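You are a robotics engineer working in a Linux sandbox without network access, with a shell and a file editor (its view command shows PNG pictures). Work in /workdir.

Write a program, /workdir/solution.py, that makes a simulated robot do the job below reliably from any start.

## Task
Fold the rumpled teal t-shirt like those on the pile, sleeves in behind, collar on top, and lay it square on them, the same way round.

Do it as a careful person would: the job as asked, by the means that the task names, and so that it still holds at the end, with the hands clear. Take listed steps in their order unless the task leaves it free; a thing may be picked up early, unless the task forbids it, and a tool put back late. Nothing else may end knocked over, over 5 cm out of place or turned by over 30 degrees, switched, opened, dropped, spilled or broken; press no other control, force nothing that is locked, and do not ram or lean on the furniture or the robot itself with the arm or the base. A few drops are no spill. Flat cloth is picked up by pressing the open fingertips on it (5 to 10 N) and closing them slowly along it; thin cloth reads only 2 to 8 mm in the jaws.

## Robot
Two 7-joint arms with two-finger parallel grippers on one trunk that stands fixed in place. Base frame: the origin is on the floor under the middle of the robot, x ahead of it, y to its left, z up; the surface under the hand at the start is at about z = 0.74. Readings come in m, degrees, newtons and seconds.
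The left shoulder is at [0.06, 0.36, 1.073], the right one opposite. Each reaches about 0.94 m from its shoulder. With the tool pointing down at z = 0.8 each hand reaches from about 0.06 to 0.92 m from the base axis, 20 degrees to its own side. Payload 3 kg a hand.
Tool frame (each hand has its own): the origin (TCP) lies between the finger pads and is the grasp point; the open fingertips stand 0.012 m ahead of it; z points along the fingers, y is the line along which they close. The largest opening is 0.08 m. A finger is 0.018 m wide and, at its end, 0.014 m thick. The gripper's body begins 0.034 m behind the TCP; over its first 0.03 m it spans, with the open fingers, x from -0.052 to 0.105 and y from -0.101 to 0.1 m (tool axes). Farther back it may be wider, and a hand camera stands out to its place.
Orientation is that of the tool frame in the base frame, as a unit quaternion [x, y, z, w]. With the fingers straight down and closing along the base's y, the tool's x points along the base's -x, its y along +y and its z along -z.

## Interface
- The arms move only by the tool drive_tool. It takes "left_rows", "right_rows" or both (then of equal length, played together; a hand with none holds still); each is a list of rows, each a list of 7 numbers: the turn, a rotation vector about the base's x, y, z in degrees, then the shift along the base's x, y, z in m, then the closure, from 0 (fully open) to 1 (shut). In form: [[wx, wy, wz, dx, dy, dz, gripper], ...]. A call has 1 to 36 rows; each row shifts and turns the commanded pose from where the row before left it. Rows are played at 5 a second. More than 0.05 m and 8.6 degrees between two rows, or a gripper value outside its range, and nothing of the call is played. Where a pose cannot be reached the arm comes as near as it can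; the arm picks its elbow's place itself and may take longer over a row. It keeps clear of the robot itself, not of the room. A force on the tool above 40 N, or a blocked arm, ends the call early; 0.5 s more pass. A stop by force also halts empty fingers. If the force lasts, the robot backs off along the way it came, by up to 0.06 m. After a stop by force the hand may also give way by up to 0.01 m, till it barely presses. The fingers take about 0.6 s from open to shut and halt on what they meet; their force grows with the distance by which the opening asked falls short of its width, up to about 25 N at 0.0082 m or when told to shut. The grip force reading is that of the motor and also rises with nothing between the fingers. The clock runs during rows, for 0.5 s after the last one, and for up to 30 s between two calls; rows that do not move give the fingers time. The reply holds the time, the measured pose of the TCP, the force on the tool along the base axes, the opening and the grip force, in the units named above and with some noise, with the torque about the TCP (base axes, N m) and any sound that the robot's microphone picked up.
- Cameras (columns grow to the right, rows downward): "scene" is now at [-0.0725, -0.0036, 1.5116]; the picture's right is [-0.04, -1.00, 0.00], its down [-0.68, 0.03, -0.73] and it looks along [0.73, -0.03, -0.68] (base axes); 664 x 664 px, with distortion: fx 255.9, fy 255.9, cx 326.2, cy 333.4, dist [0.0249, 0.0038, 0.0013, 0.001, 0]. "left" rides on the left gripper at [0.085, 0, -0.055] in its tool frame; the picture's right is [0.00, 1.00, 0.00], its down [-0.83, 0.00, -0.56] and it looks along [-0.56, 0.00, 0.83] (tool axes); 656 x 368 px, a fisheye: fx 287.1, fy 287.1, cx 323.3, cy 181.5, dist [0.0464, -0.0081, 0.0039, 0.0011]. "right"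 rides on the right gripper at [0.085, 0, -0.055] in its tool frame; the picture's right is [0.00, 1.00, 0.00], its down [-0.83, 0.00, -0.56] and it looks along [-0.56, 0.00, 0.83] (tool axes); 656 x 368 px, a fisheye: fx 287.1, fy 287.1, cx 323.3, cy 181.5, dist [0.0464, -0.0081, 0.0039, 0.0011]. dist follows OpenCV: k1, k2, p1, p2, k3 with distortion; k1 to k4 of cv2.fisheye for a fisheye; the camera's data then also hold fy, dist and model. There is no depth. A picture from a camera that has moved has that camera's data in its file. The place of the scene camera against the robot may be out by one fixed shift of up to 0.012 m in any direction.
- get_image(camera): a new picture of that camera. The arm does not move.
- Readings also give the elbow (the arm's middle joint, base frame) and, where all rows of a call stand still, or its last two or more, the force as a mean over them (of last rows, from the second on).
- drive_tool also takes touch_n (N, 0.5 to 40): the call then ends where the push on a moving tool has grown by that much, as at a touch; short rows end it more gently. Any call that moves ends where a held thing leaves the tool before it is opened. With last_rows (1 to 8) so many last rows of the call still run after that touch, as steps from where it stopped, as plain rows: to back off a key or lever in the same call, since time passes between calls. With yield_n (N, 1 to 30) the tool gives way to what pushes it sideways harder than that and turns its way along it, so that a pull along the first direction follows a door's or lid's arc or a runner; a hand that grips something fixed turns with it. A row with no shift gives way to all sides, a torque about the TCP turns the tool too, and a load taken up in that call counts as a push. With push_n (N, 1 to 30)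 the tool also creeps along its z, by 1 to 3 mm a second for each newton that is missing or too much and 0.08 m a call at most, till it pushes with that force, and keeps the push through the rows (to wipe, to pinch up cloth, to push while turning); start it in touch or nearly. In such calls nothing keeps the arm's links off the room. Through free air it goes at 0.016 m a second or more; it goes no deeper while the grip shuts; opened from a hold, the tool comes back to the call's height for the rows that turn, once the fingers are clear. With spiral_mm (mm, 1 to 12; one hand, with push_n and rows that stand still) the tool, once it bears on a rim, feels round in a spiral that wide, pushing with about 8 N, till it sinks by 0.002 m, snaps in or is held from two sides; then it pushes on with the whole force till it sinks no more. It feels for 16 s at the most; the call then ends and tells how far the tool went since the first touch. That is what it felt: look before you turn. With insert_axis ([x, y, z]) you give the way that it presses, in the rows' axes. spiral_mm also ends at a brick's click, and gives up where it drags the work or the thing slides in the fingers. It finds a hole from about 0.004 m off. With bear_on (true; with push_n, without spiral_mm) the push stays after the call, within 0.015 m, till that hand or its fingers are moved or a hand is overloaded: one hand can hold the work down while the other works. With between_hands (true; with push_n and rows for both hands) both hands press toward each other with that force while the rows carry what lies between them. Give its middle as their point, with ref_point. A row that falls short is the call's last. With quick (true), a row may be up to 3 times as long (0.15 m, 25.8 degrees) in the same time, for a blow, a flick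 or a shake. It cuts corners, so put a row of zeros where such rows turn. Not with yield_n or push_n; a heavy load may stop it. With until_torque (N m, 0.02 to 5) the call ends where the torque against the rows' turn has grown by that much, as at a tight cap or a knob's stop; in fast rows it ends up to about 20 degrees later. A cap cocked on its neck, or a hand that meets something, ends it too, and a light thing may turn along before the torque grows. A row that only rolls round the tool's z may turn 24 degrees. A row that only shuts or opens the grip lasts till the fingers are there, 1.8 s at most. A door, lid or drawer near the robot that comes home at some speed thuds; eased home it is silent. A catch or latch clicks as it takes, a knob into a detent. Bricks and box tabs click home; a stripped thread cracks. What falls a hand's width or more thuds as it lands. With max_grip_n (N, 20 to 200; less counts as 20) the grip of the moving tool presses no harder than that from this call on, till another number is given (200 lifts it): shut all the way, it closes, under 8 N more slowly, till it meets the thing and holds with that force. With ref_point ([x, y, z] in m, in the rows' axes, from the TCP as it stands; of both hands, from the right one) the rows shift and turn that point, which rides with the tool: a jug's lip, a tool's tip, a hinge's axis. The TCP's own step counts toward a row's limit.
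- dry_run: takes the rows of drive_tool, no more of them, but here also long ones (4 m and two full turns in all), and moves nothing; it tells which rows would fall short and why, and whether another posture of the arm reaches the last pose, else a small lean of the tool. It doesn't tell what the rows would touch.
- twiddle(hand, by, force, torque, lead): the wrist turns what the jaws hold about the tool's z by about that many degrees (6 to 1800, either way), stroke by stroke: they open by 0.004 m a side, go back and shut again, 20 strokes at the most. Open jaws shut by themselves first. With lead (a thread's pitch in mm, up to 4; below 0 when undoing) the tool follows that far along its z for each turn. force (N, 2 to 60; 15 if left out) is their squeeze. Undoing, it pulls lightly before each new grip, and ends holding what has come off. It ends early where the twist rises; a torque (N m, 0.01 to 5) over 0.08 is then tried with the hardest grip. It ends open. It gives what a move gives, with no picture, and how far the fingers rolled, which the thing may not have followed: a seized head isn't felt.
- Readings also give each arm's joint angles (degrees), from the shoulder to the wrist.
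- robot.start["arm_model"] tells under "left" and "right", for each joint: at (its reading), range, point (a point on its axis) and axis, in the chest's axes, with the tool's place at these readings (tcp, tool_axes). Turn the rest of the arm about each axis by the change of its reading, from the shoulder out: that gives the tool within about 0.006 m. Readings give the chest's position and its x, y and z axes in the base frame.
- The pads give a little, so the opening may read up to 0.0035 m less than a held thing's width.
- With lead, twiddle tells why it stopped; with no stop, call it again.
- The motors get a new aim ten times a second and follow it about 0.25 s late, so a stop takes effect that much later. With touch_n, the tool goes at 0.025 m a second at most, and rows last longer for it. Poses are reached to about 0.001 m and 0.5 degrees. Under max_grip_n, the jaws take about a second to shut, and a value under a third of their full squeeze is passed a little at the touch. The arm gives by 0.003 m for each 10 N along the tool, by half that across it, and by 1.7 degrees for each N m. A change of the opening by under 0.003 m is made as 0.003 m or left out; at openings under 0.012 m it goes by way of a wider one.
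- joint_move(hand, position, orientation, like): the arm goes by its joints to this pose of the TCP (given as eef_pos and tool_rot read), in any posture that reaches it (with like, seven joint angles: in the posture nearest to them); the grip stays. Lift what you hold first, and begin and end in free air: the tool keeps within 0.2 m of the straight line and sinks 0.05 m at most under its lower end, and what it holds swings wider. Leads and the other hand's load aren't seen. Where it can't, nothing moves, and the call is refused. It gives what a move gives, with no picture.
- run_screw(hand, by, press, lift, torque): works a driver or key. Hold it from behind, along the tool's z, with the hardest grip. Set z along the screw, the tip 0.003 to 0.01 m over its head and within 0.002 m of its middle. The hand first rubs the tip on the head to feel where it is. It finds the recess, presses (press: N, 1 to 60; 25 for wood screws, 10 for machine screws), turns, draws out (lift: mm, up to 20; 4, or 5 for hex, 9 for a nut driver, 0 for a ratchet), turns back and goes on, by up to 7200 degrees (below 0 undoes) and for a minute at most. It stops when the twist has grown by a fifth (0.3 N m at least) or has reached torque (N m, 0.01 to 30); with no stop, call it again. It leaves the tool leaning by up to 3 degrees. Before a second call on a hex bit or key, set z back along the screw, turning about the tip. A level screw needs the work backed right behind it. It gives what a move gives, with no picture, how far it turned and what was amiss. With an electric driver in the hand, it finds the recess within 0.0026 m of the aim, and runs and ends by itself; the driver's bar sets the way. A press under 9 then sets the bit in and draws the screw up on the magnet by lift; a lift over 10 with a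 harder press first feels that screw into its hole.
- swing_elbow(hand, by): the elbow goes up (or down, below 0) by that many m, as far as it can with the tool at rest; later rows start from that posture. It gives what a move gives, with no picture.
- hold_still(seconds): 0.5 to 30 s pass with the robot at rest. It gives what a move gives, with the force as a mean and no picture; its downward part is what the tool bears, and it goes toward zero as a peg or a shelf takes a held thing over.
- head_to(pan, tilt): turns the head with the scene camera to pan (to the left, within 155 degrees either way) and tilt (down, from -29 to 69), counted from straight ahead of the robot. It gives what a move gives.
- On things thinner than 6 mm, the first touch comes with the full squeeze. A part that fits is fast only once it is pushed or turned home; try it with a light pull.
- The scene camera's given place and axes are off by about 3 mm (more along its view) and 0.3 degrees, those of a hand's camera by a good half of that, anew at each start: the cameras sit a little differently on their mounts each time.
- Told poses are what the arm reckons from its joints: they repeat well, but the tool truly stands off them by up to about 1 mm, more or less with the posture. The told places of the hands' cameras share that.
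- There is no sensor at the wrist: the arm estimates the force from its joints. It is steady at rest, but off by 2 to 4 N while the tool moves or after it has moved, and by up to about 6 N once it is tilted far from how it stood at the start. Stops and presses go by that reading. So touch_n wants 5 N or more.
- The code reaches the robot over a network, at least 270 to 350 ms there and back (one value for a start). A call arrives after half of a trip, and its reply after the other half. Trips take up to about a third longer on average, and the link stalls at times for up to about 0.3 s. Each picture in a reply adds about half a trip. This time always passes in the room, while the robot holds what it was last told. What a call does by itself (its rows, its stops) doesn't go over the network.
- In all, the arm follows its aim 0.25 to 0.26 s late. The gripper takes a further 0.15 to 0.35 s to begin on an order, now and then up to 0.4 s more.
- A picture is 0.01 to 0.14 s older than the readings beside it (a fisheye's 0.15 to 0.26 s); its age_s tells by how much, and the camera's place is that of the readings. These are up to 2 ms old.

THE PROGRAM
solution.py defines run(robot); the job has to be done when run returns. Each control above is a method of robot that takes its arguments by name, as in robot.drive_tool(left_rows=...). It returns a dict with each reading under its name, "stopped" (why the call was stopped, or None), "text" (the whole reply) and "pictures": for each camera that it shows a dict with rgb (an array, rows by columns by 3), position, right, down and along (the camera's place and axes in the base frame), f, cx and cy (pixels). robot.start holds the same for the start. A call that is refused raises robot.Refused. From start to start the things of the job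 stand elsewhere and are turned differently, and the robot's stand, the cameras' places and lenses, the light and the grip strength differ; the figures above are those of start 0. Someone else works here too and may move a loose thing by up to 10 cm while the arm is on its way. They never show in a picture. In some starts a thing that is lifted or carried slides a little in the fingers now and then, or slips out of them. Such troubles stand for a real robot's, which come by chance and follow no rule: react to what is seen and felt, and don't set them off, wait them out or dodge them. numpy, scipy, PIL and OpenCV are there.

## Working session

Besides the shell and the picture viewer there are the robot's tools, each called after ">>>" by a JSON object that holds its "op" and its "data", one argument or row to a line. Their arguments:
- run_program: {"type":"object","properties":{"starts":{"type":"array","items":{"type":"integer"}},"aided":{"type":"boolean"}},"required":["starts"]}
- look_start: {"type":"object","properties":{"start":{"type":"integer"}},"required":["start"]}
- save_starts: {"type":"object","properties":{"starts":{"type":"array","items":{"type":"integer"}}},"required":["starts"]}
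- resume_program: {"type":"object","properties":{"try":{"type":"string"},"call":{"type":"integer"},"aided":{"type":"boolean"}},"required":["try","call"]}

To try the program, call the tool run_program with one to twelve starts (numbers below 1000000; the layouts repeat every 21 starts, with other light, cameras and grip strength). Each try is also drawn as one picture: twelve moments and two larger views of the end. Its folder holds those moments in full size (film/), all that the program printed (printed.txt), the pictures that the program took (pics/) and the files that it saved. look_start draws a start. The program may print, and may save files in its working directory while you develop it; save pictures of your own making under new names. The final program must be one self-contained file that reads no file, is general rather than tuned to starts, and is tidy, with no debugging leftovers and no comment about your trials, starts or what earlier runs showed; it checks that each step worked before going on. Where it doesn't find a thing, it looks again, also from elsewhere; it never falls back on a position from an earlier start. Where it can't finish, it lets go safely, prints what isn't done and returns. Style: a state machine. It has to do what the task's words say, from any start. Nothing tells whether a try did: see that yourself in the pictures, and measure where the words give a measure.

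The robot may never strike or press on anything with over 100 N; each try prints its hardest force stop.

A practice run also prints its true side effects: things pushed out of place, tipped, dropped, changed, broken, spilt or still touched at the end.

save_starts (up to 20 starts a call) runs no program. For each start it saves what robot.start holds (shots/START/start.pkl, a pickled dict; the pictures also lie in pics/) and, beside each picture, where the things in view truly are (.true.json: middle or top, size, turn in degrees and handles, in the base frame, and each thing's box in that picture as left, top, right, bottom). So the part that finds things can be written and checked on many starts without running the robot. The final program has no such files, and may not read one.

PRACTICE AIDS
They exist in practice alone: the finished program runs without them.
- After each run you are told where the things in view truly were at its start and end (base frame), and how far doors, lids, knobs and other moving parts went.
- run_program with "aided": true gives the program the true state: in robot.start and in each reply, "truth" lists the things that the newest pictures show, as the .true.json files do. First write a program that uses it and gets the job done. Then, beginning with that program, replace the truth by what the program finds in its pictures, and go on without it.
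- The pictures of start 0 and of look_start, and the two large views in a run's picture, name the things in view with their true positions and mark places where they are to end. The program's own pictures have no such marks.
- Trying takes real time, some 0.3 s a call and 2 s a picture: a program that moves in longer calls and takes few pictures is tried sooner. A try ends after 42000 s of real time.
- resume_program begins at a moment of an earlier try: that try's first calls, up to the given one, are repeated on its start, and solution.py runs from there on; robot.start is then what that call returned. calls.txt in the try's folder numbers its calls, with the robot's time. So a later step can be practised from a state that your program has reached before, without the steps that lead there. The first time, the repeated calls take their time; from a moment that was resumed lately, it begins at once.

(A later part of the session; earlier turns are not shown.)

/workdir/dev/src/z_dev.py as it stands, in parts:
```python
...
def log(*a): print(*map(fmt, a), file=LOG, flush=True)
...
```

>>> {"op": "run_program", "data": {
  "starts": [23,24,25,26,27,28,29,30,31,43,44,63],
  "aided": true
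}}

```text
start 23: the program ran to its end; ended at 680 s after 256 calls; force stops 0; side effects: none; picture: runs/028_start23/film.png
truly, at the start (base frame, m): teal school t-shirt middle [0.709, -0.014, 0.766], its own corners (two of the hem, then the upper outer ends) [[0.724, -0.025, 0.741], [0.707, 0.04, 0.741], [0.695, 0.08, 0.745], [0.753, -0.102, 0.741]], the middle of its top edge [0.739, 0.097, 0.741], 24% lying open; suede brush middle [0.533, -0.425, 0.76], turned 0.0 degrees; dubbin pot middle [0.483, -0.52, 0.762], turned -80.0 degrees; bootlace box middle [0.583, -0.52, 0.755], turned -5.0 degrees; label feeder middle [0.744, -0.49, 0.777], turned -90.0 degrees
truly, at the end (base frame, m): teal school t-shirt middle [0.719, 0.438, 0.797], its own corners (two of the hem, then the upper outer ends) [[0.797, 0.497, 0.785], [0.76, 0.404, 0.789], [0.758, 0.481, 0.805], [0.776, 0.405, 0.784]], the middle of its top edge [0.842, 0.448, 0.783], 27% lying open; suede brush middle [0.533, -0.425, 0.76], turned 0.0 degrees; dubbin pot middle [0.483, -0.52, 0.762], turned -80.0 degrees; bootlace box middle [0.583, -0.52, 0.755], turned -5.0 degrees; label feeder middle [0.744, -0.49, 0.777], turned -90.0 degrees; folded school t-shirt middle [0.743, 0.434, 0.771], turned -88.0 degrees; folded school t-shirt middle [0.745, 0.441, 0.75], turned -89.0 degrees; small brown carton left bottom flap middle [0.49, -0.695, 0.748], turned to 0.0 degrees (shut 90.0, open 0.0); small brown carton left wall middle [0.573, -0.695, 0.748], turned to 2.0 degrees (shut 90.0, open 0.0)
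truly, parts that move: small brown carton left bottom flap turns from 90 (shut) to 0 (open) degrees: 0 at the start, 0 to 0 on the way, 0 at the end; small brown carton left wall turns from 90 (shut) to 0 (open) degrees: 2 at the start, 2 to 2 on the way, 2 at the end; small brown carton front bottom flap turns from 90 (shut) to 0 (open) degrees: 0 at the start, 0 to 0 on the way, 0 at the end; small brown carton left top flap turns from 90 (shut) to 0 (open) degrees: 0 at the start, 0 to 0 on the way, 0 at the end; small brown carton front top flap turns from 90 (shut) to 0 (open) degrees: 0 at the start, 0 to 0 on the way, 0 at the end; small brown carton back bottom flap turns from 90 (shut) to 0 (open) degrees: 0 at the start, 0 to 0 on the way, 0 at the end
The shirt lies folded on the pile.

start 24: the program ran to its end; ended at 414 s after 153 calls; force stops 0; side effects: none; picture: runs/028_start24/film.png
truly, at the start (base frame, m): teal school t-shirt middle [0.695, 0.164, 0.766], its own corners (two of the hem, then the upper outer ends) [[0.714, 0.165, 0.741], [0.66, 0.204, 0.741], [0.625, 0.228, 0.745], [0.785, 0.124, 0.741]], the middle of its top edge [0.648, 0.269, 0.741], 24% lying open; suede brush middle [0.533, -0.325, 0.76], turned 0.0 degrees; bootlace box middle [0.583, -0.42, 0.755], turned -5.0 degrees; label feeder middle [0.744, -0.39, 0.777], turned -90.0 degrees; dubbin pot middle [0.483, -0.42, 0.762], turned -80.0 degrees; folded school t-shirt middle [0.751, 0.537, 0.771], turned -89.0 degrees; folded school t-shirt middle [0.749, 0.54, 0.75], turned -91.0 degrees
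truly, at the end (base frame, m): teal school t-shirt middle [0.735, 0.537, 0.796], its own corners (two of the hem, then the upper outer ends) [[0.81, 0.584, 0.789], [0.801, 0.538, 0.796], [0.769, 0.578, 0.804], [0.793, 0.507, 0.798]], the middle of its top edge [0.847, 0.532, 0.783], 27% lying open; suede brush middle [0.533, -0.325, 0.76], turned 0.0 degrees; dubbin pot middle [0.483, -0.42, 0.762], turned -80.0 degrees; bootlace box middle [0.583, -0.42, 0.755], turned -5.0 degrees; label feeder middle [0.744, -0.39, 0.777], turned -90.0 degrees; small brown carton left bottom flap middle [0.49, -0.595, 0.748], turned to 0.0 degrees (shut 90.0, open 0.0); small brown carton left wall middle [0.573, -0.595, 0.748], turned to 2.0 degrees (shut 90.0, open 0.0); folded school t-shirt middle [0.75, 0.533, 0.771], turned -88.0 degrees; folded school t-shirt middle [0.753, 0.539, 0.75], turned -89.0 degrees; small brown carton front bottom flap middle [0.486, -0.63, 0.742], turned to 0.0 degrees (shut 90.0, open 0.0); small brown carton left top flap middle [0.655, -0.595, 0.748], turned to 0.0 degrees (shut 90.0, open 0.0); small brown carton middle [0.573, -0.63, 0.742], turned -90.0 degrees; small brown carton front top flap middle [0.659, -0.63, 0.742], turned to 0.0 degrees (shut 90.0, open 0.0)
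truly, parts that move: small brown carton left bottom flap turns from 90 (shut) to 0 (open) degrees: 0 at the start, 0 to 0 on the way, 0 at the end; small brown carton left wall turns from 90 (shut) to 0 (open) degrees: 2 at the start, 2 to 2 on the way, 2 at the end; small brown carton front bottom flap turns from 90 (shut) to 0 (open) degrees: 0 at the start, 0 to 0 on the way, 0 at the end; small brown carton left top flap turns from 90 (shut) to 0 (open) degrees: 0 at the start, 0 to 0 on the way, 0 at the end; small brown carton front top flap turns from 90 (shut) to 0 (open) degrees: 0 at the start, 0 to 0 on the way, 0 at the end; small brown carton back bottom flap turns from 90 (shut) to 0 (open) degrees: 0 at the start, 0 to 0 on the way, 0 at the end; small brown carton back wall turns from 90 (shut) to 0 (open) degrees: 178 at the start, 178 to 178 on the way, 178 at the end; small brown carton back top flap turns from 90 (shut) to 0 (open) degrees: 0 at the start, 0 to 0 on the way, 0 at the end
The shirt lies folded on the pile.

start 25: the program ran to its end; ended at 319 s after 115 calls; force stops 0; side effects: none; picture: runs/028_start25/film.png
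truly, at the start (base frame, m): teal school t-shirt middle [0.669, 0.072, 0.766], its own corners (two of the hem, then the upper outer ends) [[0.683, 0.059, 0.741], [0.675, 0.126, 0.741], [0.669, 0.167, 0.745], [0.701, -0.021, 0.741]], the middle of its top edge [0.714, 0.178, 0.741], 24% lying open; suede brush middle [0.533, -0.325, 0.76], turned 0.0 degrees; dubbin pot middle [0.483, -0.42, 0.762], turned -80.0 degrees; bootlace box middle [0.583, -0.42, 0.755], turned -5.0 degrees; label feeder middle [0.744, -0.39, 0.777], turned -90.0 degrees; folded school t-shirt middle [0.751, 0.537, 0.771], turned -89.0 degrees
truly, at the end (base frame, m): teal school t-shirt middle [0.733, 0.533, 0.795], its own corners (two of the hem, then the upper outer ends) [[0.827, 0.554, 0.787], [0.809, 0.487, 0.787], [0.775, 0.572, 0.798], [0.763, 0.469, 0.796]], the middle of its top edge [0.852, 0.539, 0.783], 27% lying open; suede brush middle [0.533, -0.325, 0.76], turned 0.0 degrees; dubbin pot middle [0.483, -0.42, 0.762], turned -80.0 degrees; bootlace box middle [0.583, -0.42, 0.755], turned -5.0 degrees; label feeder middle [0.744, -0.39, 0.777], turned -90.0 degrees; small brown carton left bottom flap middle [0.491, -0.595, 0.748], turned to 0.0 degrees (shut 90.0, open 0.0); small brown carton left wall middle [0.573, -0.595, 0.748], turned to 2.0 degrees (shut 90.0, open 0.0); folded school t-shirt middle [0.75, 0.534, 0.771], turned -88.0 degrees; folded school t-shirt middle [0.752, 0.541, 0.75], turned -88.0 degrees; small brown carton front bottom flap middle [0.487, -0.63, 0.742], turned to 0.0 degrees (shut 90.0, open 0.0); small brown carton left top flap middle [0.655, -0.595, 0.748], turned to 0.0 degrees (shut 90.0, open 0.0); small brown carton middle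 [0.573, -0.63, 0.742], turned -90.0 degrees; small brown carton front top flap middle [0.659, -0.63, 0.742], turned to 0.0 degrees (shut 90.0, open 0.0)
truly, parts that move: small brown carton left bottom flap turns from 90 (shut) to 0 (open) degrees: 0 at the start, 0 to 0 on the way, 0 at the end; small brown carton left wall turns from 90 (shut) to 0 (open) degrees: 2 at the start, 2 to 2 on the way, 2 at the end; small brown carton front bottom flap turns from 90 (shut) to 0 (open) degrees: 0 at the start, 0 to 0 on the way, 0 at the end; small brown carton left top flap turns from 90 (shut) to 0 (open) degrees: 0 at the start, 0 to 0 on the way, 0 at the end; small brown carton front top flap turns from 90 (shut) to 0 (open) degrees: 0 at the start, 0 to 0 on the way, 0 at the end; small brown carton back bottom flap turns from 90 (shut) to 0 (open) degrees: 0 at the start, 0 to 0 on the way, 0 at the end; small brown carton back wall turns from 90 (shut) to 0 (open) degrees: 178 at the start, 178 to 178 on the way, 178 at the end; small brown carton back top flap turns from 90 (shut) to 0 (open) degrees: 0 at the start, 0 to 0 on the way, 0 at the end
The shirt lies folded on the pile.

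start 26: the program ran to its end; ended at 477 s after 170 calls; force stops 0; side effects: none; picture: runs/028_start26/film.png
truly, at the start (base frame, m): teal school t-shirt middle [0.658, 0.116, 0.766], its own corners (two of the hem, then the upper outer ends) [[0.676, 0.11, 0.741], [0.64, 0.166, 0.741], [0.616, 0.201, 0.745], [0.727, 0.046, 0.741]], the middle of its top edge [0.653, 0.231, 0.741], 24% lying open; suede brush middle [0.533, -0.375, 0.76], turned 0.0 degrees; folded school t-shirt middle [0.751, 0.487, 0.771], turned -89.0 degrees; folded school t-shirt middle [0.749, 0.49, 0.75], turned -91.0 degrees; dubbin pot middle [0.483, -0.47, 0.762], turned -80.0 degrees; bootlace box middle [0.583, -0.47, 0.755], turned -5.0 degrees
truly, at the end (base frame, m): teal school t-shirt middle [0.736, 0.485, 0.798], its own corners (two of the hem, then the upper outer ends) [[0.816, 0.563, 0.783], [0.795, 0.469, 0.786], [0.787, 0.525, 0.809], [0.803, 0.47, 0.786]], the middle of its top edge [0.849, 0.48, 0.783], 26% lying open; suede brush middle [0.533, -0.375, 0.76], turned 0.0 degrees; dubbin pot middle [0.483, -0.47, 0.762], turned -80.0 degrees; bootlace box middle [0.583, -0.47, 0.755], turned -5.0 degrees; label feeder middle [0.744, -0.44, 0.777], turned -90.0 degrees; folded school t-shirt middle [0.752, 0.482, 0.771], turned -88.0 degrees; folded school t-shirt middle [0.755, 0.489, 0.75], turned -88.0 degrees; small brown carton left bottom flap middle [0.491, -0.645, 0.748], turned to 0.0 degrees (shut 90.0, open 0.0); small brown carton left wall middle [0.573, -0.645, 0.748], turned to 2.0 degrees (shut 90.0, open 0.0); small brown carton left top flap middle [0.655, -0.645, 0.748], turned to 0.0 degrees (shut 90.0, open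 0.0); small brown carton front bottom flap middle [0.487, -0.68, 0.742], turned to 0.0 degrees (shut 90.0, open 0.0); small brown carton middle [0.573, -0.68, 0.742], turned -90.0 degrees
truly, parts that move: small brown carton left bottom flap turns from 90 (shut) to 0 (open) degrees: 0 at the start, 0 to 0 on the way, 0 at the end; small brown carton left wall turns from 90 (shut) to 0 (open) degrees: 2 at the start, 2 to 2 on the way, 2 at the end; small brown carton left top flap turns from 90 (shut) to 0 (open) degrees: 0 at the start, 0 to 0 on the way, 0 at the end; small brown carton front bottom flap turns from 90 (shut) to 0 (open) degrees: 0 at the start, 0 to 0 on the way, 0 at the end; small brown carton front top flap turns from 90 (shut) to 0 (open) degrees: 0 at the start, 0 to 0 on the way, 0 at the end; small brown carton back bottom flap turns from 90 (shut) to 0 (open) degrees: 0 at the start, 0 to 0 on the way, 0 at the end; small brown carton back wall turns from 90 (shut) to 0 (open) degrees: 178 at the start, 178 to 178 on the way, 178 at the end
The shirt lies folded on the pile.

start 27: the program ran to its end; ended at 539 s after 199 calls; force stops 0; side effects: none; picture: runs/028_start27/film.png
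truly, at the start (base frame, m): teal school t-shirt middle [0.727, 0.164, 0.766], its own corners (two of the hem, then the upper outer ends) [[0.744, 0.156, 0.741], [0.714, 0.216, 0.741], [0.695, 0.253, 0.745], [0.788, 0.087, 0.741]], the middle of its top edge [0.734, 0.279, 0.741], 24% lying open; suede brush middle [0.583, -0.325, 0.76], turned 0.0 degrees; folded school t-shirt middle [0.801, 0.537, 0.771], turned -89.0 degrees; folded school t-shirt middle [0.799, 0.54, 0.75], turned -91.0 degrees; dubbin pot middle [0.533, -0.42, 0.762], turned -80.0 degrees; bootlace box middle [0.633, -0.42, 0.755], turned -5.0 degrees
truly, at the end (base frame, m): teal school t-shirt middle [0.783, 0.049, 0.746], its own corners (two of the hem, then the upper outer ends) [[0.832, -0.131, 0.745], [0.712, -0.121, 0.759], [0.577, 0.145, 0.742], [0.744, 0.165, 0.754]], the middle of its top edge [0.814, 0.22, 0.742], 64% lying open; suede brush middle [0.583, -0.325, 0.76], turned 0.0 degrees; dubbin pot middle [0.533, -0.42, 0.762], turned -80.0 degrees; bootlace box middle [0.633, -0.42, 0.755], turned -5.0 degrees; label feeder middle [0.794, -0.39, 0.777], turned -90.0 degrees; small brown carton left bottom flap middle [0.54, -0.595, 0.748], turned to 0.0 degrees (shut 90.0, open 0.0); small brown carton left wall middle [0.623, -0.595, 0.748], turned to 2.0 degrees (shut 90.0, open 0.0); small brown carton front bottom flap middle [0.536, -0.63, 0.742], turned to 0.0 degrees (shut 90.0, open 0.0); small brown carton left top flap middle [0.705, -0.595, 0.748], turned to 0.0 degrees (shut 90.0, open 0.0); small brown carton middle [0.623, -0.63, 0.742], turned -90.0 degrees; small brown carton front top flap middle [0.709, -0.63, 0.742], turned to 0.0 degrees (shut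 90.0, open 0.0)
truly, parts that move: small brown carton left bottom flap turns from 90 (shut) to 0 (open) degrees: 0 at the start, 0 to 0 on the way, 0 at the end; small brown carton left wall turns from 90 (shut) to 0 (open) degrees: 2 at the start, 2 to 2 on the way, 2 at the end; small brown carton front bottom flap turns from 90 (shut) to 0 (open) degrees: 0 at the start, 0 to 0 on the way, 0 at the end; small brown carton left top flap turns from 90 (shut) to 0 (open) degrees: 0 at the start, 0 to 0 on the way, 0 at the end; small brown carton front top flap turns from 90 (shut) to 0 (open) degrees: 0 at the start, 0 to 0 on the way, 0 at the end; small brown carton back bottom flap turns from 90 (shut) to 0 (open) degrees: 0 at the start, 0 to 0 on the way, 0 at the end; small brown carton back wall turns from 90 (shut) to 0 (open) degrees: 178 at the start, 178 to 178 on the way, 178 at the end; small brown carton back top flap turns from 90 (shut) to 0 (open) degrees: 0 at the start, 0 to 0 on the way, 0 at the end
CAP
The shirt lies folded on the pile.

start 28: the program ran to its end; ended at 549 s after 210 calls; force stops 0; side effects: none; picture: runs/028_start28/film.png
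truly, at the start (base frame, m): teal school t-shirt middle [0.712, -0.005, 0.766], its own corners (two of the hem, then the upper outer ends) [[0.73, -0.011, 0.741], [0.693, 0.045, 0.741], [0.669, 0.08, 0.745], [0.782, -0.075, 0.741]], the middle of its top edge [0.705, 0.11, 0.741], 24% lying open; suede brush middle [0.583, -0.425, 0.76], turned 0.0 degrees; folded school t-shirt middle [0.801, 0.437, 0.771], turned -89.0 degrees; folded school t-shirt middle [0.799, 0.44, 0.75], turned -91.0 degrees; dubbin pot middle [0.533, -0.52, 0.762], turned -80.0 degrees
truly, at the end (base frame, m): teal school t-shirt middle [0.788, -0.018, 0.747], its own corners (two of the hem, then the upper outer ends) [[0.702, 0.212, 0.754], [0.835, 0.14, 0.769], [0.766, -0.13, 0.753], [0.568, -0.124, 0.741]], the middle of its top edge [0.823, -0.193, 0.742], 66% lying open; suede brush middle [0.583, -0.425, 0.76], turned 0.0 degrees; dubbin pot middle [0.533, -0.52, 0.762], turned -80.0 degrees; bootlace box middle [0.633, -0.52, 0.755], turned -5.0 degrees; label feeder middle [0.794, -0.49, 0.777], turned -90.0 degrees; small brown carton left bottom flap middle [0.54, -0.695, 0.748], turned to 0.0 degrees (shut 90.0, open 0.0); small brown carton left wall middle [0.623, -0.695, 0.748], turned to 2.0 degrees (shut 90.0, open 0.0)
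truly, parts that move: small brown carton left bottom flap turns from 90 (shut) to 0 (open) degrees: 0 at the start, 0 to 0 on the way, 0 at the end; small brown carton left wall turns from 90 (shut) to 0 (open) degrees: 2 at the start, 2 to 2 on the way, 2 at the end; small brown carton front bottom flap turns from 90 (shut) to 0 (open) degrees: 0 at the start, 0 to 0 on the way, 0 at the end; small brown carton left top flap turns from 90 (shut) to 0 (open) degrees: 0 at the start, 0 to 0 on the way, 0 at the end; small brown carton front top flap turns from 90 (shut) to 0 (open) degrees: 0 at the start, 0 to 0 on the way, 0 at the end; small brown carton back bottom flap turns from 90 (shut) to 0 (open) degrees: 0 at the start, 0 to 0 on the way, 0 at the end
Setback: the fingers missed the cloth
CAP
The shirt lies folded on the pile.

start 29: the program ran to its end; ended at 348 s after 129 calls; force stops 0; side effects: none; picture: runs/028_start29/film.png
truly, at the start (base frame, m): teal school t-shirt middle [0.687, -0.037, 0.766], its own corners (two of the hem, then the upper outer ends) [[0.703, -0.047, 0.741], [0.679, 0.016, 0.741], [0.663, 0.055, 0.745], [0.74, -0.12, 0.741]], the middle of its top edge [0.704, 0.076, 0.741], 24% lying open; folded school t-shirt middle [0.751, 0.437, 0.771], turned -89.0 degrees; folded school t-shirt middle [0.749, 0.44, 0.75], turned -91.0 degrees; suede brush middle [0.533, -0.425, 0.76], turned 0.0 degrees
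truly, at the end (base frame, m): teal school t-shirt middle [0.738, 0.435, 0.795], its own corners (two of the hem, then the upper outer ends) [[0.824, 0.45, 0.802], [0.82, 0.392, 0.793], [0.771, 0.471, 0.795], [0.781, 0.386, 0.791]], the middle of its top edge [0.852, 0.448, 0.783], 27% lying open; suede brush middle [0.533, -0.425, 0.76], turned 0.0 degrees; dubbin pot middle [0.483, -0.52, 0.762], turned -80.0 degrees; bootlace box middle [0.583, -0.52, 0.755], turned -5.0 degrees; label feeder middle [0.744, -0.49, 0.777], turned -90.0 degrees; folded school t-shirt middle [0.744, 0.433, 0.771], turned -87.0 degrees; folded school t-shirt middle [0.747, 0.44, 0.75], turned -88.0 degrees; small brown carton left bottom flap middle [0.49, -0.695, 0.748], turned to 0.0 degrees (shut 90.0, open 0.0); small brown carton left wall middle [0.573, -0.695, 0.748], turned to 2.0 degrees (shut 90.0, open 0.0)
truly, parts that move: small brown carton left bottom flap turns from 90 (shut) to 0 (open) degrees: 0 at the start, 0 to 0 on the way, 0 at the end; small brown carton left wall turns from 90 (shut) to 0 (open) degrees: 2 at the start, 2 to 2 on the way, 2 at the end; small brown carton front bottom flap turns from 90 (shut) to 0 (open) degrees: 0 at the start, 0 to 0 on the way, 0 at the end; small brown carton left top flap turns from 90 (shut) to 0 (open) degrees: 0 at the start, 0 to 0 on the way, 0 at the end; small brown carton front top flap turns from 90 (shut) to 0 (open) degrees: 0 at the start, 0 to 0 on the way, 0 at the end; small brown carton back bottom flap turns from 90 (shut) to 0 (open) degrees: 0 at the start, 0 to 0 on the way, 0 at the end
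The shirt lies folded on the pile.

start 30: the program ran to its end; ended at 353 s after 130 calls; force stops 0; side effects: none; picture: runs/028_start30/film.png
truly, at the start (base frame, m): teal school t-shirt middle [0.655, 0.017, 0.766], its own corners (two of the hem, then the upper outer ends) [[0.673, 0.013, 0.741], [0.631, 0.065, 0.741], [0.604, 0.097, 0.745], [0.731, -0.046, 0.741]], the middle of its top edge [0.637, 0.131, 0.741], 24% lying open; suede brush middle [0.533, -0.425, 0.76], turned 0.0 degrees; dubbin pot middle [0.483, -0.52, 0.762], turned -80.0 degrees; bootlace box middle [0.583, -0.52, 0.755], turned -5.0 degrees; label feeder middle [0.744, -0.49, 0.777], turned -90.0 degrees
truly, at the end (base frame, m): teal school t-shirt middle [0.735, 0.439, 0.796], its own corners (two of the hem, then the upper outer ends) [[0.823, 0.473, 0.796], [0.795, 0.409, 0.801], [0.776, 0.488, 0.804], [0.77, 0.386, 0.793]], the middle of its top edge [0.849, 0.456, 0.783], 26% lying open; suede brush middle [0.533, -0.425, 0.76], turned 0.0 degrees; dubbin pot middle [0.483, -0.52, 0.762], turned -80.0 degrees; bootlace box middle [0.583, -0.52, 0.755], turned -5.0 degrees; label feeder middle [0.744, -0.49, 0.777], turned -90.0 degrees; folded school t-shirt middle [0.755, 0.434, 0.771], turned -89.0 degrees; folded school t-shirt middle [0.758, 0.44, 0.75], turned -89.0 degrees; small brown carton left bottom flap middle [0.49, -0.695, 0.748], turned to 0.0 degrees (shut 90.0, open 0.0); small brown carton left wall middle [0.573, -0.695, 0.748], turned to 2.0 degrees (shut 90.0, open 0.0)
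truly, parts that move: small brown carton left bottom flap turns from 90 (shut) to 0 (open) degrees: 0 at the start, 0 to 0 on the way, 0 at the end; small brown carton left wall turns from 90 (shut) to 0 (open) degrees: 2 at the start, 2 to 2 on the way, 2 at the end; small brown carton front bottom flap turns from 90 (shut) to 0 (open) degrees: 0 at the start, 0 to 0 on the way, 0 at the end; small brown carton left top flap turns from 90 (shut) to 0 (open) degrees: 0 at the start, 0 to 0 on the way, 0 at the end; small brown carton front top flap turns from 90 (shut) to 0 (open) degrees: 0 at the start, 0 to 0 on the way, 0 at the end; small brown carton back bottom flap turns from 90 (shut) to 0 (open) degrees: 0 at the start, 0 to 0 on the way, 0 at the end
The shirt lies folded on the pile.

start 31: the program ran to its end; ended at 525 s after 202 calls; force stops 0; side effects: none; picture: runs/028_start31/film.png
truly, at the start (base frame, m): teal school t-shirt middle [0.711, -0.033, 0.766], its own corners (two of the hem, then the upper outer ends) [[0.726, -0.045, 0.741], [0.711, 0.02, 0.741], [0.7, 0.061, 0.745], [0.753, -0.123, 0.741]], the middle of its top edge [0.744, 0.077, 0.741], 24% lying open; suede brush middle [0.583, -0.425, 0.76], turned 0.0 degrees
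truly, at the end (base frame, m): teal school t-shirt middle [0.782, -0.017, 0.745], its own corners (two of the hem, then the upper outer ends) [[0.701, 0.228, 0.743], [0.843, 0.18, 0.752], [0.758, -0.141, 0.75], [0.554, -0.093, 0.741]], the middle of its top edge [0.792, -0.208, 0.742], 73% lying open; suede brush middle [0.583, -0.425, 0.76], turned 0.0 degrees; dubbin pot middle [0.533, -0.52, 0.762], turned -80.0 degrees; bootlace box middle [0.633, -0.52, 0.755], turned -5.0 degrees; label feeder middle [0.794, -0.49, 0.777], turned -90.0 degrees; small brown carton left bottom flap middle [0.541, -0.695, 0.748], turned to 0.0 degrees (shut 90.0, open 0.0); small brown carton left wall middle [0.623, -0.695, 0.748], turned to 2.0 degrees (shut 90.0, open 0.0)
truly, parts that move: small brown carton left bottom flap turns from 90 (shut) to 0 (open) degrees: 0 at the start, 0 to 0 on the way, 0 at the end; small brown carton left wall turns from 90 (shut) to 0 (open) degrees: 2 at the start, 2 to 2 on the way, 2 at the end
CAP
The shirt lies folded on the pile.

start 43: the program ran to its end; ended at 345 s after 124 calls; force stops 0; side effects: none; picture: runs/028_start43/film.png
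truly, at the start (base frame, m): teal school t-shirt middle [0.69, 0.098, 0.766], its own corners (two of the hem, then the upper outer ends) [[0.703, 0.085, 0.741], [0.696, 0.151, 0.741], [0.691, 0.193, 0.745], [0.72, 0.004, 0.741]], the middle of its top edge [0.737, 0.203, 0.741], 24% lying open; suede brush middle [0.533, -0.325, 0.76], turned 0.0 degrees; dubbin pot middle [0.483, -0.42, 0.762], turned -80.0 degrees; bootlace box middle [0.583, -0.42, 0.755], turned -5.0 degrees; label feeder middle [0.744, -0.39, 0.777], turned -90.0 degrees; folded school t-shirt middle [0.751, 0.537, 0.771], turned -89.0 degrees; folded school t-shirt middle [0.749, 0.54, 0.75], turned -91.0 degrees
truly, at the end (base frame, m): teal school t-shirt middle [0.727, 0.534, 0.797], its own corners (two of the hem, then the upper outer ends) [[0.815, 0.586, 0.787], [0.822, 0.503, 0.786], [0.76, 0.566, 0.801], [0.754, 0.484, 0.794]], the middle of its top edge [0.84, 0.539, 0.783], 26% lying open; suede brush middle [0.533, -0.325, 0.76], turned 0.0 degrees; dubbin pot middle [0.483, -0.42, 0.762], turned -80.0 degrees; bootlace box middle [0.583, -0.42, 0.755], turned -5.0 degrees; label feeder middle [0.744, -0.39, 0.777], turned -90.0 degrees; small brown carton left bottom flap middle [0.49, -0.595, 0.748], turned to 0.0 degrees (shut 90.0, open 0.0); small brown carton left wall middle [0.573, -0.595, 0.748], turned to 2.0 degrees (shut 90.0, open 0.0); folded school t-shirt middle [0.747, 0.532, 0.771], turned -88.0 degrees; folded school t-shirt middle [0.749, 0.539, 0.75], turned -88.0 degrees; small brown carton front bottom flap middle [0.486, -0.63, 0.742], turned to 0.0 degrees (shut 90.0, open 0.0); small brown carton left top flap middle [0.655, -0.595, 0.748], turned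 to 0.0 degrees (shut 90.0, open 0.0); small brown carton middle [0.573, -0.63, 0.742], turned -90.0 degrees; small brown carton front top flap middle [0.659, -0.63, 0.742], turned to 0.0 degrees (shut 90.0, open 0.0)
truly, parts that move: small brown carton left bottom flap turns from 90 (shut) to 0 (open) degrees: 0 at the start, 0 to 0 on the way, 0 at the end; small brown carton left wall turns from 90 (shut) to 0 (open) degrees: 2 at the start, 2 to 2 on the way, 2 at the end; small brown carton front bottom flap turns from 90 (shut) to 0 (open) degrees: 0 at the start, 0 to 0 on the way, 0 at the end; small brown carton left top flap turns from 90 (shut) to 0 (open) degrees: 0 at the start, 0 to 0 on the way, 0 at the end; small brown carton front top flap turns from 90 (shut) to 0 (open) degrees: 0 at the start, 0 to 0 on the way, 0 at the end; small brown carton back bottom flap turns from 90 (shut) to 0 (open) degrees: 0 at the start, 0 to 0 on the way, 0 at the end; small brown carton back wall turns from 90 (shut) to 0 (open) degrees: 178 at the start, 178 to 178 on the way, 178 at the end; small brown carton back top flap turns from 90 (shut) to 0 (open) degrees: 0 at the start, 0 to 0 on the way, 0 at the end
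The shirt lies folded on the pile.

start 44: the program ran to its end; ended at 361 s after 129 calls; force stops 0; side effects: none; picture: runs/028_start44/film.png
truly, at the start (base frame, m): teal school t-shirt middle [0.709, -0.014, 0.766], its own corners (two of the hem, then the upper outer ends) [[0.724, -0.025, 0.741], [0.707, 0.04, 0.741], [0.695, 0.08, 0.745], [0.753, -0.102, 0.741]], the middle of its top edge [0.739, 0.097, 0.741], 24% lying open; suede brush middle [0.533, -0.425, 0.76], turned 0.0 degrees; dubbin pot middle [0.483, -0.52, 0.762], turned -80.0 degrees; bootlace box middle [0.583, -0.52, 0.755], turned -5.0 degrees; label feeder middle [0.744, -0.49, 0.777], turned -90.0 degrees; folded school t-shirt middle [0.751, 0.437, 0.771], turned -89.0 degrees; folded school t-shirt middle [0.749, 0.44, 0.75], turned -91.0 degrees
truly, at the end (base frame, m): teal school t-shirt middle [0.736, 0.436, 0.795], its own corners (two of the hem, then the upper outer ends) [[0.823, 0.468, 0.786], [0.811, 0.424, 0.791], [0.782, 0.483, 0.796], [0.772, 0.392, 0.791]], the middle of its top edge [0.855, 0.443, 0.783], 27% lying open; suede brush middle [0.533, -0.425, 0.76], turned 0.0 degrees; dubbin pot middle [0.483, -0.52, 0.762], turned -80.0 degrees; bootlace box middle [0.583, -0.52, 0.755], turned -5.0 degrees; label feeder middle [0.744, -0.49, 0.777], turned -90.0 degrees; folded school t-shirt middle [0.749, 0.433, 0.771], turned -88.0 degrees; folded school t-shirt middle [0.752, 0.44, 0.75], turned -89.0 degrees; small brown carton left bottom flap middle [0.49, -0.695, 0.748], turned to 0.0 degrees (shut 90.0, open 0.0); small brown carton left wall middle [0.573, -0.695, 0.748], turned to 2.0 degrees (shut 90.0, open 0.0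)
truly, parts that move: small brown carton left bottom flap turns from 90 (shut) to 0 (open) degrees: 0 at the start, 0 to 0 on the way, 0 at the end; small brown carton left wall turns from 90 (shut) to 0 (open) degrees: 2 at the start, 2 to 2 on the way, 2 at the end; small brown carton front bottom flap turns from 90 (shut) to 0 (open) degrees: 0 at the start, 0 to 0 on the way, 0 at the end; small brown carton left top flap turns from 90 (shut) to 0 (open) degrees: 0 at the start, 0 to 0 on the way, 0 at the end; small brown carton front top flap turns from 90 (shut) to 0 (open) degrees: 0 at the start, 0 to 0 on the way, 0 at the end; small brown carton back bottom flap turns from 90 (shut) to 0 (open) degrees: 0 at the start, 0 to 0 on the way, 0 at the end
The shirt lies folded on the pile.

start 63: the program ran to its end; ended at 372 s after 136 calls; force stops 0; side effects: none; picture: runs/028_start63/film.png
truly, at the start (base frame, m): teal school t-shirt middle [0.711, 0.084, 0.766], its own corners (two of the hem, then the upper outer ends) [[0.727, 0.074, 0.741], [0.705, 0.137, 0.741], [0.689, 0.176, 0.745], [0.763, -0.001, 0.741]], the middle of its top edge [0.731, 0.197, 0.741], 24% lying open; suede brush middle [0.583, -0.375, 0.76], turned 0.0 degrees; dubbin pot middle [0.533, -0.47, 0.762], turned -80.0 degrees; bootlace box middle [0.633, -0.47, 0.755], turned -5.0 degrees
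truly, at the end (base frame, m): teal school t-shirt middle [0.708, -0.13, 0.755], its own corners (two of the hem, then the upper outer ends) [[0.809, -0.068, 0.744], [0.788, -0.176, 0.747], [0.754, -0.097, 0.774], [0.741, -0.143, 0.745]], the middle of its top edge [0.821, -0.129, 0.742], 28% lying open; suede brush middle [0.583, -0.375, 0.76], turned 0.0 degrees; dubbin pot middle [0.533, -0.47, 0.762], turned -80.0 degrees; bootlace box middle [0.633, -0.47, 0.755], turned -5.0 degrees; label feeder middle [0.794, -0.44, 0.777], turned -90.0 degrees; small brown carton left bottom flap middle [0.54, -0.645, 0.748], turned to 0.0 degrees (shut 90.0, open 0.0); small brown carton left wall middle [0.623, -0.645, 0.748], turned to 2.0 degrees (shut 90.0, open 0.0); small brown carton left top flap middle [0.705, -0.645, 0.748], turned to 0.0 degrees (shut 90.0, open 0.0); small brown carton front bottom flap middle [0.536, -0.68, 0.742], turned to 0.0 degrees (shut 90.0, open 0.0); small brown carton middle [0.623, -0.68, 0.742], turned -90.0 degrees
truly, parts that move: small brown carton left bottom flap turns from 90 (shut) to 0 (open) degrees: 0 at the start, 0 to 0 on the way, 0 at the end; small brown carton left wall turns from 90 (shut) to 0 (open) degrees: 2 at the start, 2 to 2 on the way, 2 at the end; small brown carton front bottom flap turns from 90 (shut) to 0 (open) degrees: 0 at the start, 0 to 0 on the way, 0 at the end; small brown carton left top flap turns from 90 (shut) to 0 (open) degrees: 0 at the start, 0 to 0 on the way, 0 at the end; small brown carton front top flap turns from 90 (shut) to 0 (open) degrees: 0 at the start, 0 to 0 on the way, 0 at the end; small brown carton back bottom flap turns from 90 (shut) to 0 (open) degrees: 0 at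 the start, 0 to 0 on the way, 0 at the end; small brown carton back wall turns from 90 (shut) to 0 (open) degrees: 178 at the start, 178 to 178 on the way, 178 at the end
CAP
The shirt lies folded on the pile.
```

```bash
cd /workdir/dev; cat > flow.sh <<'E'
R=$1; shift
for k in "$@"; do echo "== $k"; grep -E "^(state|face up|span|stage|interr|FORCED|within| +c[0-9]+ (t=|pic))" /workdir/runs/${R}_start$k/log.txt | awk '/^ +c[0-9]+ t=/{split($2,a,"=");t=a[2];next} /^ +c[0-9]+ pic/{p=$1;next} /^state/{if($2!="inspect"&&$2!="choose"&&$2!="fold_far_side")printf "%s@%d ",$2,t;next} /^face/{printf "[%s %s] ",($3=="True"?"up":"dn"),substr($NF,1,1);next} /^span/{printf "[%.2f] ",$3;next} /^stage/{printf "<%s> ",p;next} /^interr/{printf "!! ";next} /^FORCED/{printf "FORCED ";next} /^within False/{$1="";$2="";printf "REJ%s ",$0}' | sed -E 's/take_//g; s/fold_//g; s/_pile//g'; echo; done
E
sh flow.sh 028 23 24 25 26 27 28 29 30 31 43 44 63
```

```text
== 23
survey@0 <c7> tip@11 trail@23 trail@40 spread@62 [0.47] <c34> side@78 [dn r] <c47> side@111 [up r] <c59> side@140 [dn r] <c71> side@171 [up r] <c84> side@204 [dn r] <c96> near_side@234 <c104> in_half@254 <c114> turn_over@285 <c125> REJ  (0.43 0.48 1.13 0.18 0.6 0.15) tip@318 trail@329 trail@348 spread@371 [0.53] <c152> side@390 [up r] <c164> side@421 [dn r] <c176> near_side@453 <c184> in_half@474 <c194> turn_over@505 <c204> fetch@537 <c215> lay_on@565 check_lay@593 back@600 <c238> lay_on@628 check_lay@653 return@660 return@677 finish@677 
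== 24
survey@0 <c6> tip@10 draw_nearer@19 <c13> tip@25 trail@34 trail@52 spread@74 [0.52] <c38> side@92 [dn r] <c50> side@124 [up r] <c62> side@154 [dn r] <c74> near_side@185 <c82> in_half@205 <c91> turn_over@235 <c101> fetch@266 <c113> lay_on@297 check_lay@324 FORCED back@331 <c135> lay_on@359 check_lay@386 return@393 return@411 finish@411 
== 25
survey@0 <c6> tip@10 trail@19 spread@37 [0.49] <c23> side@55 [dn r] <c35> side@87 [up r] <c47> side@117 [dn r] <c59> near_side@149 <c67> in_half@170 <c76> turn_over@201 <c86> fetch@234 <c97> lay_on@263 check_lay@290 return@297 return@315 finish@315 
== 26
survey@0 <c7> tip@11 trail@22 trail@41 spread@64 [0.51] <c33> side@83 [dn r] <c45> side@116 [up r] <c57> side@148 [dn r] <c69> near_side@179 <c77> in_half@201 <c86> turn_over@232 <c96> fetch@265 <c107> lay_on@294 check_lay@321 back@328 <c129> lay_on@358 check_lay@384 FORCED back@391 <c151> lay_on@420 check_lay@446 return@453 return@472 finish@472 
== 27
survey@0 <c6> tip@10 draw_nearer@19 <c13> tip@25 trail@35 trail@53 spread@75 [0.53] <c38> side@95 [dn r] <c50> side@128 [up r] <c62> side@159 [dn r] <c74> REJ  (0.85 0.88 1.98 0.35 0.02) side@191 [up r] <c86> side@224 [dn r] <c98> REJ  (0.88 0.49 1.46 0.3 0.16) side@255 [up r] <c110> side@287 [dn r] <c122> near_side@319 <c130> in_half@340 <c139> turn_over@371 <c149> REJ  (0.11 0.69 2.66 1.17 0.41 0.03) tip@404 trail@414 trail@435 spread@455 [0.54] <c175> side@473 [up l] <c187> side@506 [dn l] <c199> 
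== 28
survey@0 <c7> tip@12 trail@25 trail@45 spread@66 [0.53] <c35> side@85 !! recover@101 <c46> side@112 [dn r] <c58> side@147 [up r] <c70> side@179 [dn r] <c82> REJ  (0.76 0.12 1.24 0.32 0.09) side@211 [up r] <c94> side@243 [dn r] <c106> near_side@275 <c114> in_half@296 <c123> turn_over@326 <c133> REJ  (0.22 0.63 1.31 0.5 0.34 0.16) tip@359 trail@371 trail@390 spread@411 [0.50] <c161> side@431 [dn r] <c181> side@467 tip@467 trail@476 spread@495 [0.54] <c198> side@515 [dn r] <c210> 
== 29
survey@0 <c7> tip@12 trail@23 trail@41 spread@63 [0.54] <c34> side@81 [dn r] <c47> side@115 [up r] <c59> side@148 [dn r] <c71> near_side@180 <c79> in_half@200 <c89> turn_over@232 <c99> fetch@265 <c110> lay_on@293 check_lay@320 return@327 return@344 finish@344 
== 30
survey@0 <c7> tip@11 trail@23 trail@42 spread@65 [0.53] <c35> side@82 [dn r] <c47> side@116 [up r] <c59> side@147 [dn r] <c71> near_side@179 <c79> in_half@200 <c89> turn_over@233 <c99> fetch@265 <c110> lay_on@294 check_lay@322 return@330 return@347 finish@347 
== 31
survey@0 <c7> tip@12 trail@23 trail@41 spread@65 [0.52] <c34> side@83 [dn r] <c46> side@115 [up r] <c58> side@147 [dn r] <c70> side@179 [up r] <c82> side@210 [dn r] <c94> side@242 [up r] <c106> side@274 [dn r] <c118> tip@306 draw_nearer@317 <c125> tip@326 trail@338 trail@359 spread@381 [0.49] <c154> side@400 [up r] <c166> side@433 [dn r] <c178> side@463 [up r] <c190> side@494 [dn r] <c202> REJ  (0.68 0.94 1.14 0.37 0.03) 
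== 43
survey@0 <c6> tip@10 trail@20 trail@38 spread@59 [0.53] <c31> side@76 [dn r] <c43> side@108 [up r] <c55> side@140 [dn r] <c67> near_side@173 <c75> in_half@194 <c84> turn_over@223 <c94> fetch@256 <c105> lay_on@286 check_lay@314 return@323 return@341 finish@341 
== 44
survey@0 <c7> tip@12 trail@24 trail@44 spread@68 [0.50] <c34> side@87 [dn r] <c46> side@120 [up r] <c58> side@150 [dn r] <c70> near_side@183 <c78> in_half@204 <c88> turn_over@236 <c98> fetch@269 <c109> lay_on@299 check_lay@329 return@336 return@356 finish@356 
== 63
survey@0 <c7> tip@11 trail@21 trail@38 spread@60 [0.48] <c32> side@77 [dn r] <c44> side@109 [up r] <c56> side@139 [dn r] <c68> near_side@171 <c76> in_half@192 <c85> turn_over@224 <c95> fetch@258 <c106> lay_on@286 check_lay@312 FORCED back@319 <c128> REJ  (1.18 0.22 0.67 0.27 0.16 0.63) return@348 return@367 <c136> 
```

```bash
cd /workdir/dev; python3 top.py 028 3 400 23:104 23:114 23:125 27:130 27:139 27:149 28:114 28:123 28:133 63:85 63:95 63:128; for k in 23 27 28; do grep -E "^(box|mark)" ../runs/028_start$k/log.txt | head -4 | cut -c1-200; done
```

```text
12
box foot [0.621,0.211] -88.98 widths [0.181,0.168] length 0.4246 wavy 0.01451 skew 3.276 fill 0.9614 notch 0.01467
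box foot [0.641,0.055] -97.24 widths [0.18,0.205] length 0.2258 wavy 0.008383 skew -4.856 fill 0.9043 notch 0.01147
box foot [0.534,-0.138] -3.12 widths [0.186,0.192] length 0.2355 wavy 0.01466 skew 2.147 fill 0.9212 notch 0.01202
mark [0.005,-0.011]
box foot [0.647,0.252] -90.41 widths [0.168,0.184] length 0.407 wavy 0.01277 skew 10.42 fill 0.9535 notch 0.01414
box foot [0.637,0.081] -86.44 widths [0.177,0.186] length 0.2183 wavy 0.004577 skew -0.03608 fill 0.9284 notch 0.01248
box foot [0.574,-0.104] 13.23 widths [0.172,0.187] length 0.2402 wavy 0.03461 skew 14.04 fill 0.9076 notch 0.01133
mark [0.01,-0.007]
box foot [0.647,0.192] -90.4 widths [0.175,0.173] length 0.4249 wavy 0.007974 skew 4.048 fill 0.9716 notch 0.01229
box foot [0.642,0.048] -91.85 widths [0.182,0.191] length 0.2251 wavy 0.003175 skew -0.0976 fill 0.9324 notch 0.01361
box foot [0.578,-0.154] 8.023 widths [0.18,0.191] length 0.2409 wavy 0.01705 skew 6.02 fill 0.9223 notch 0.01404
mark [0.008,0.006]
```

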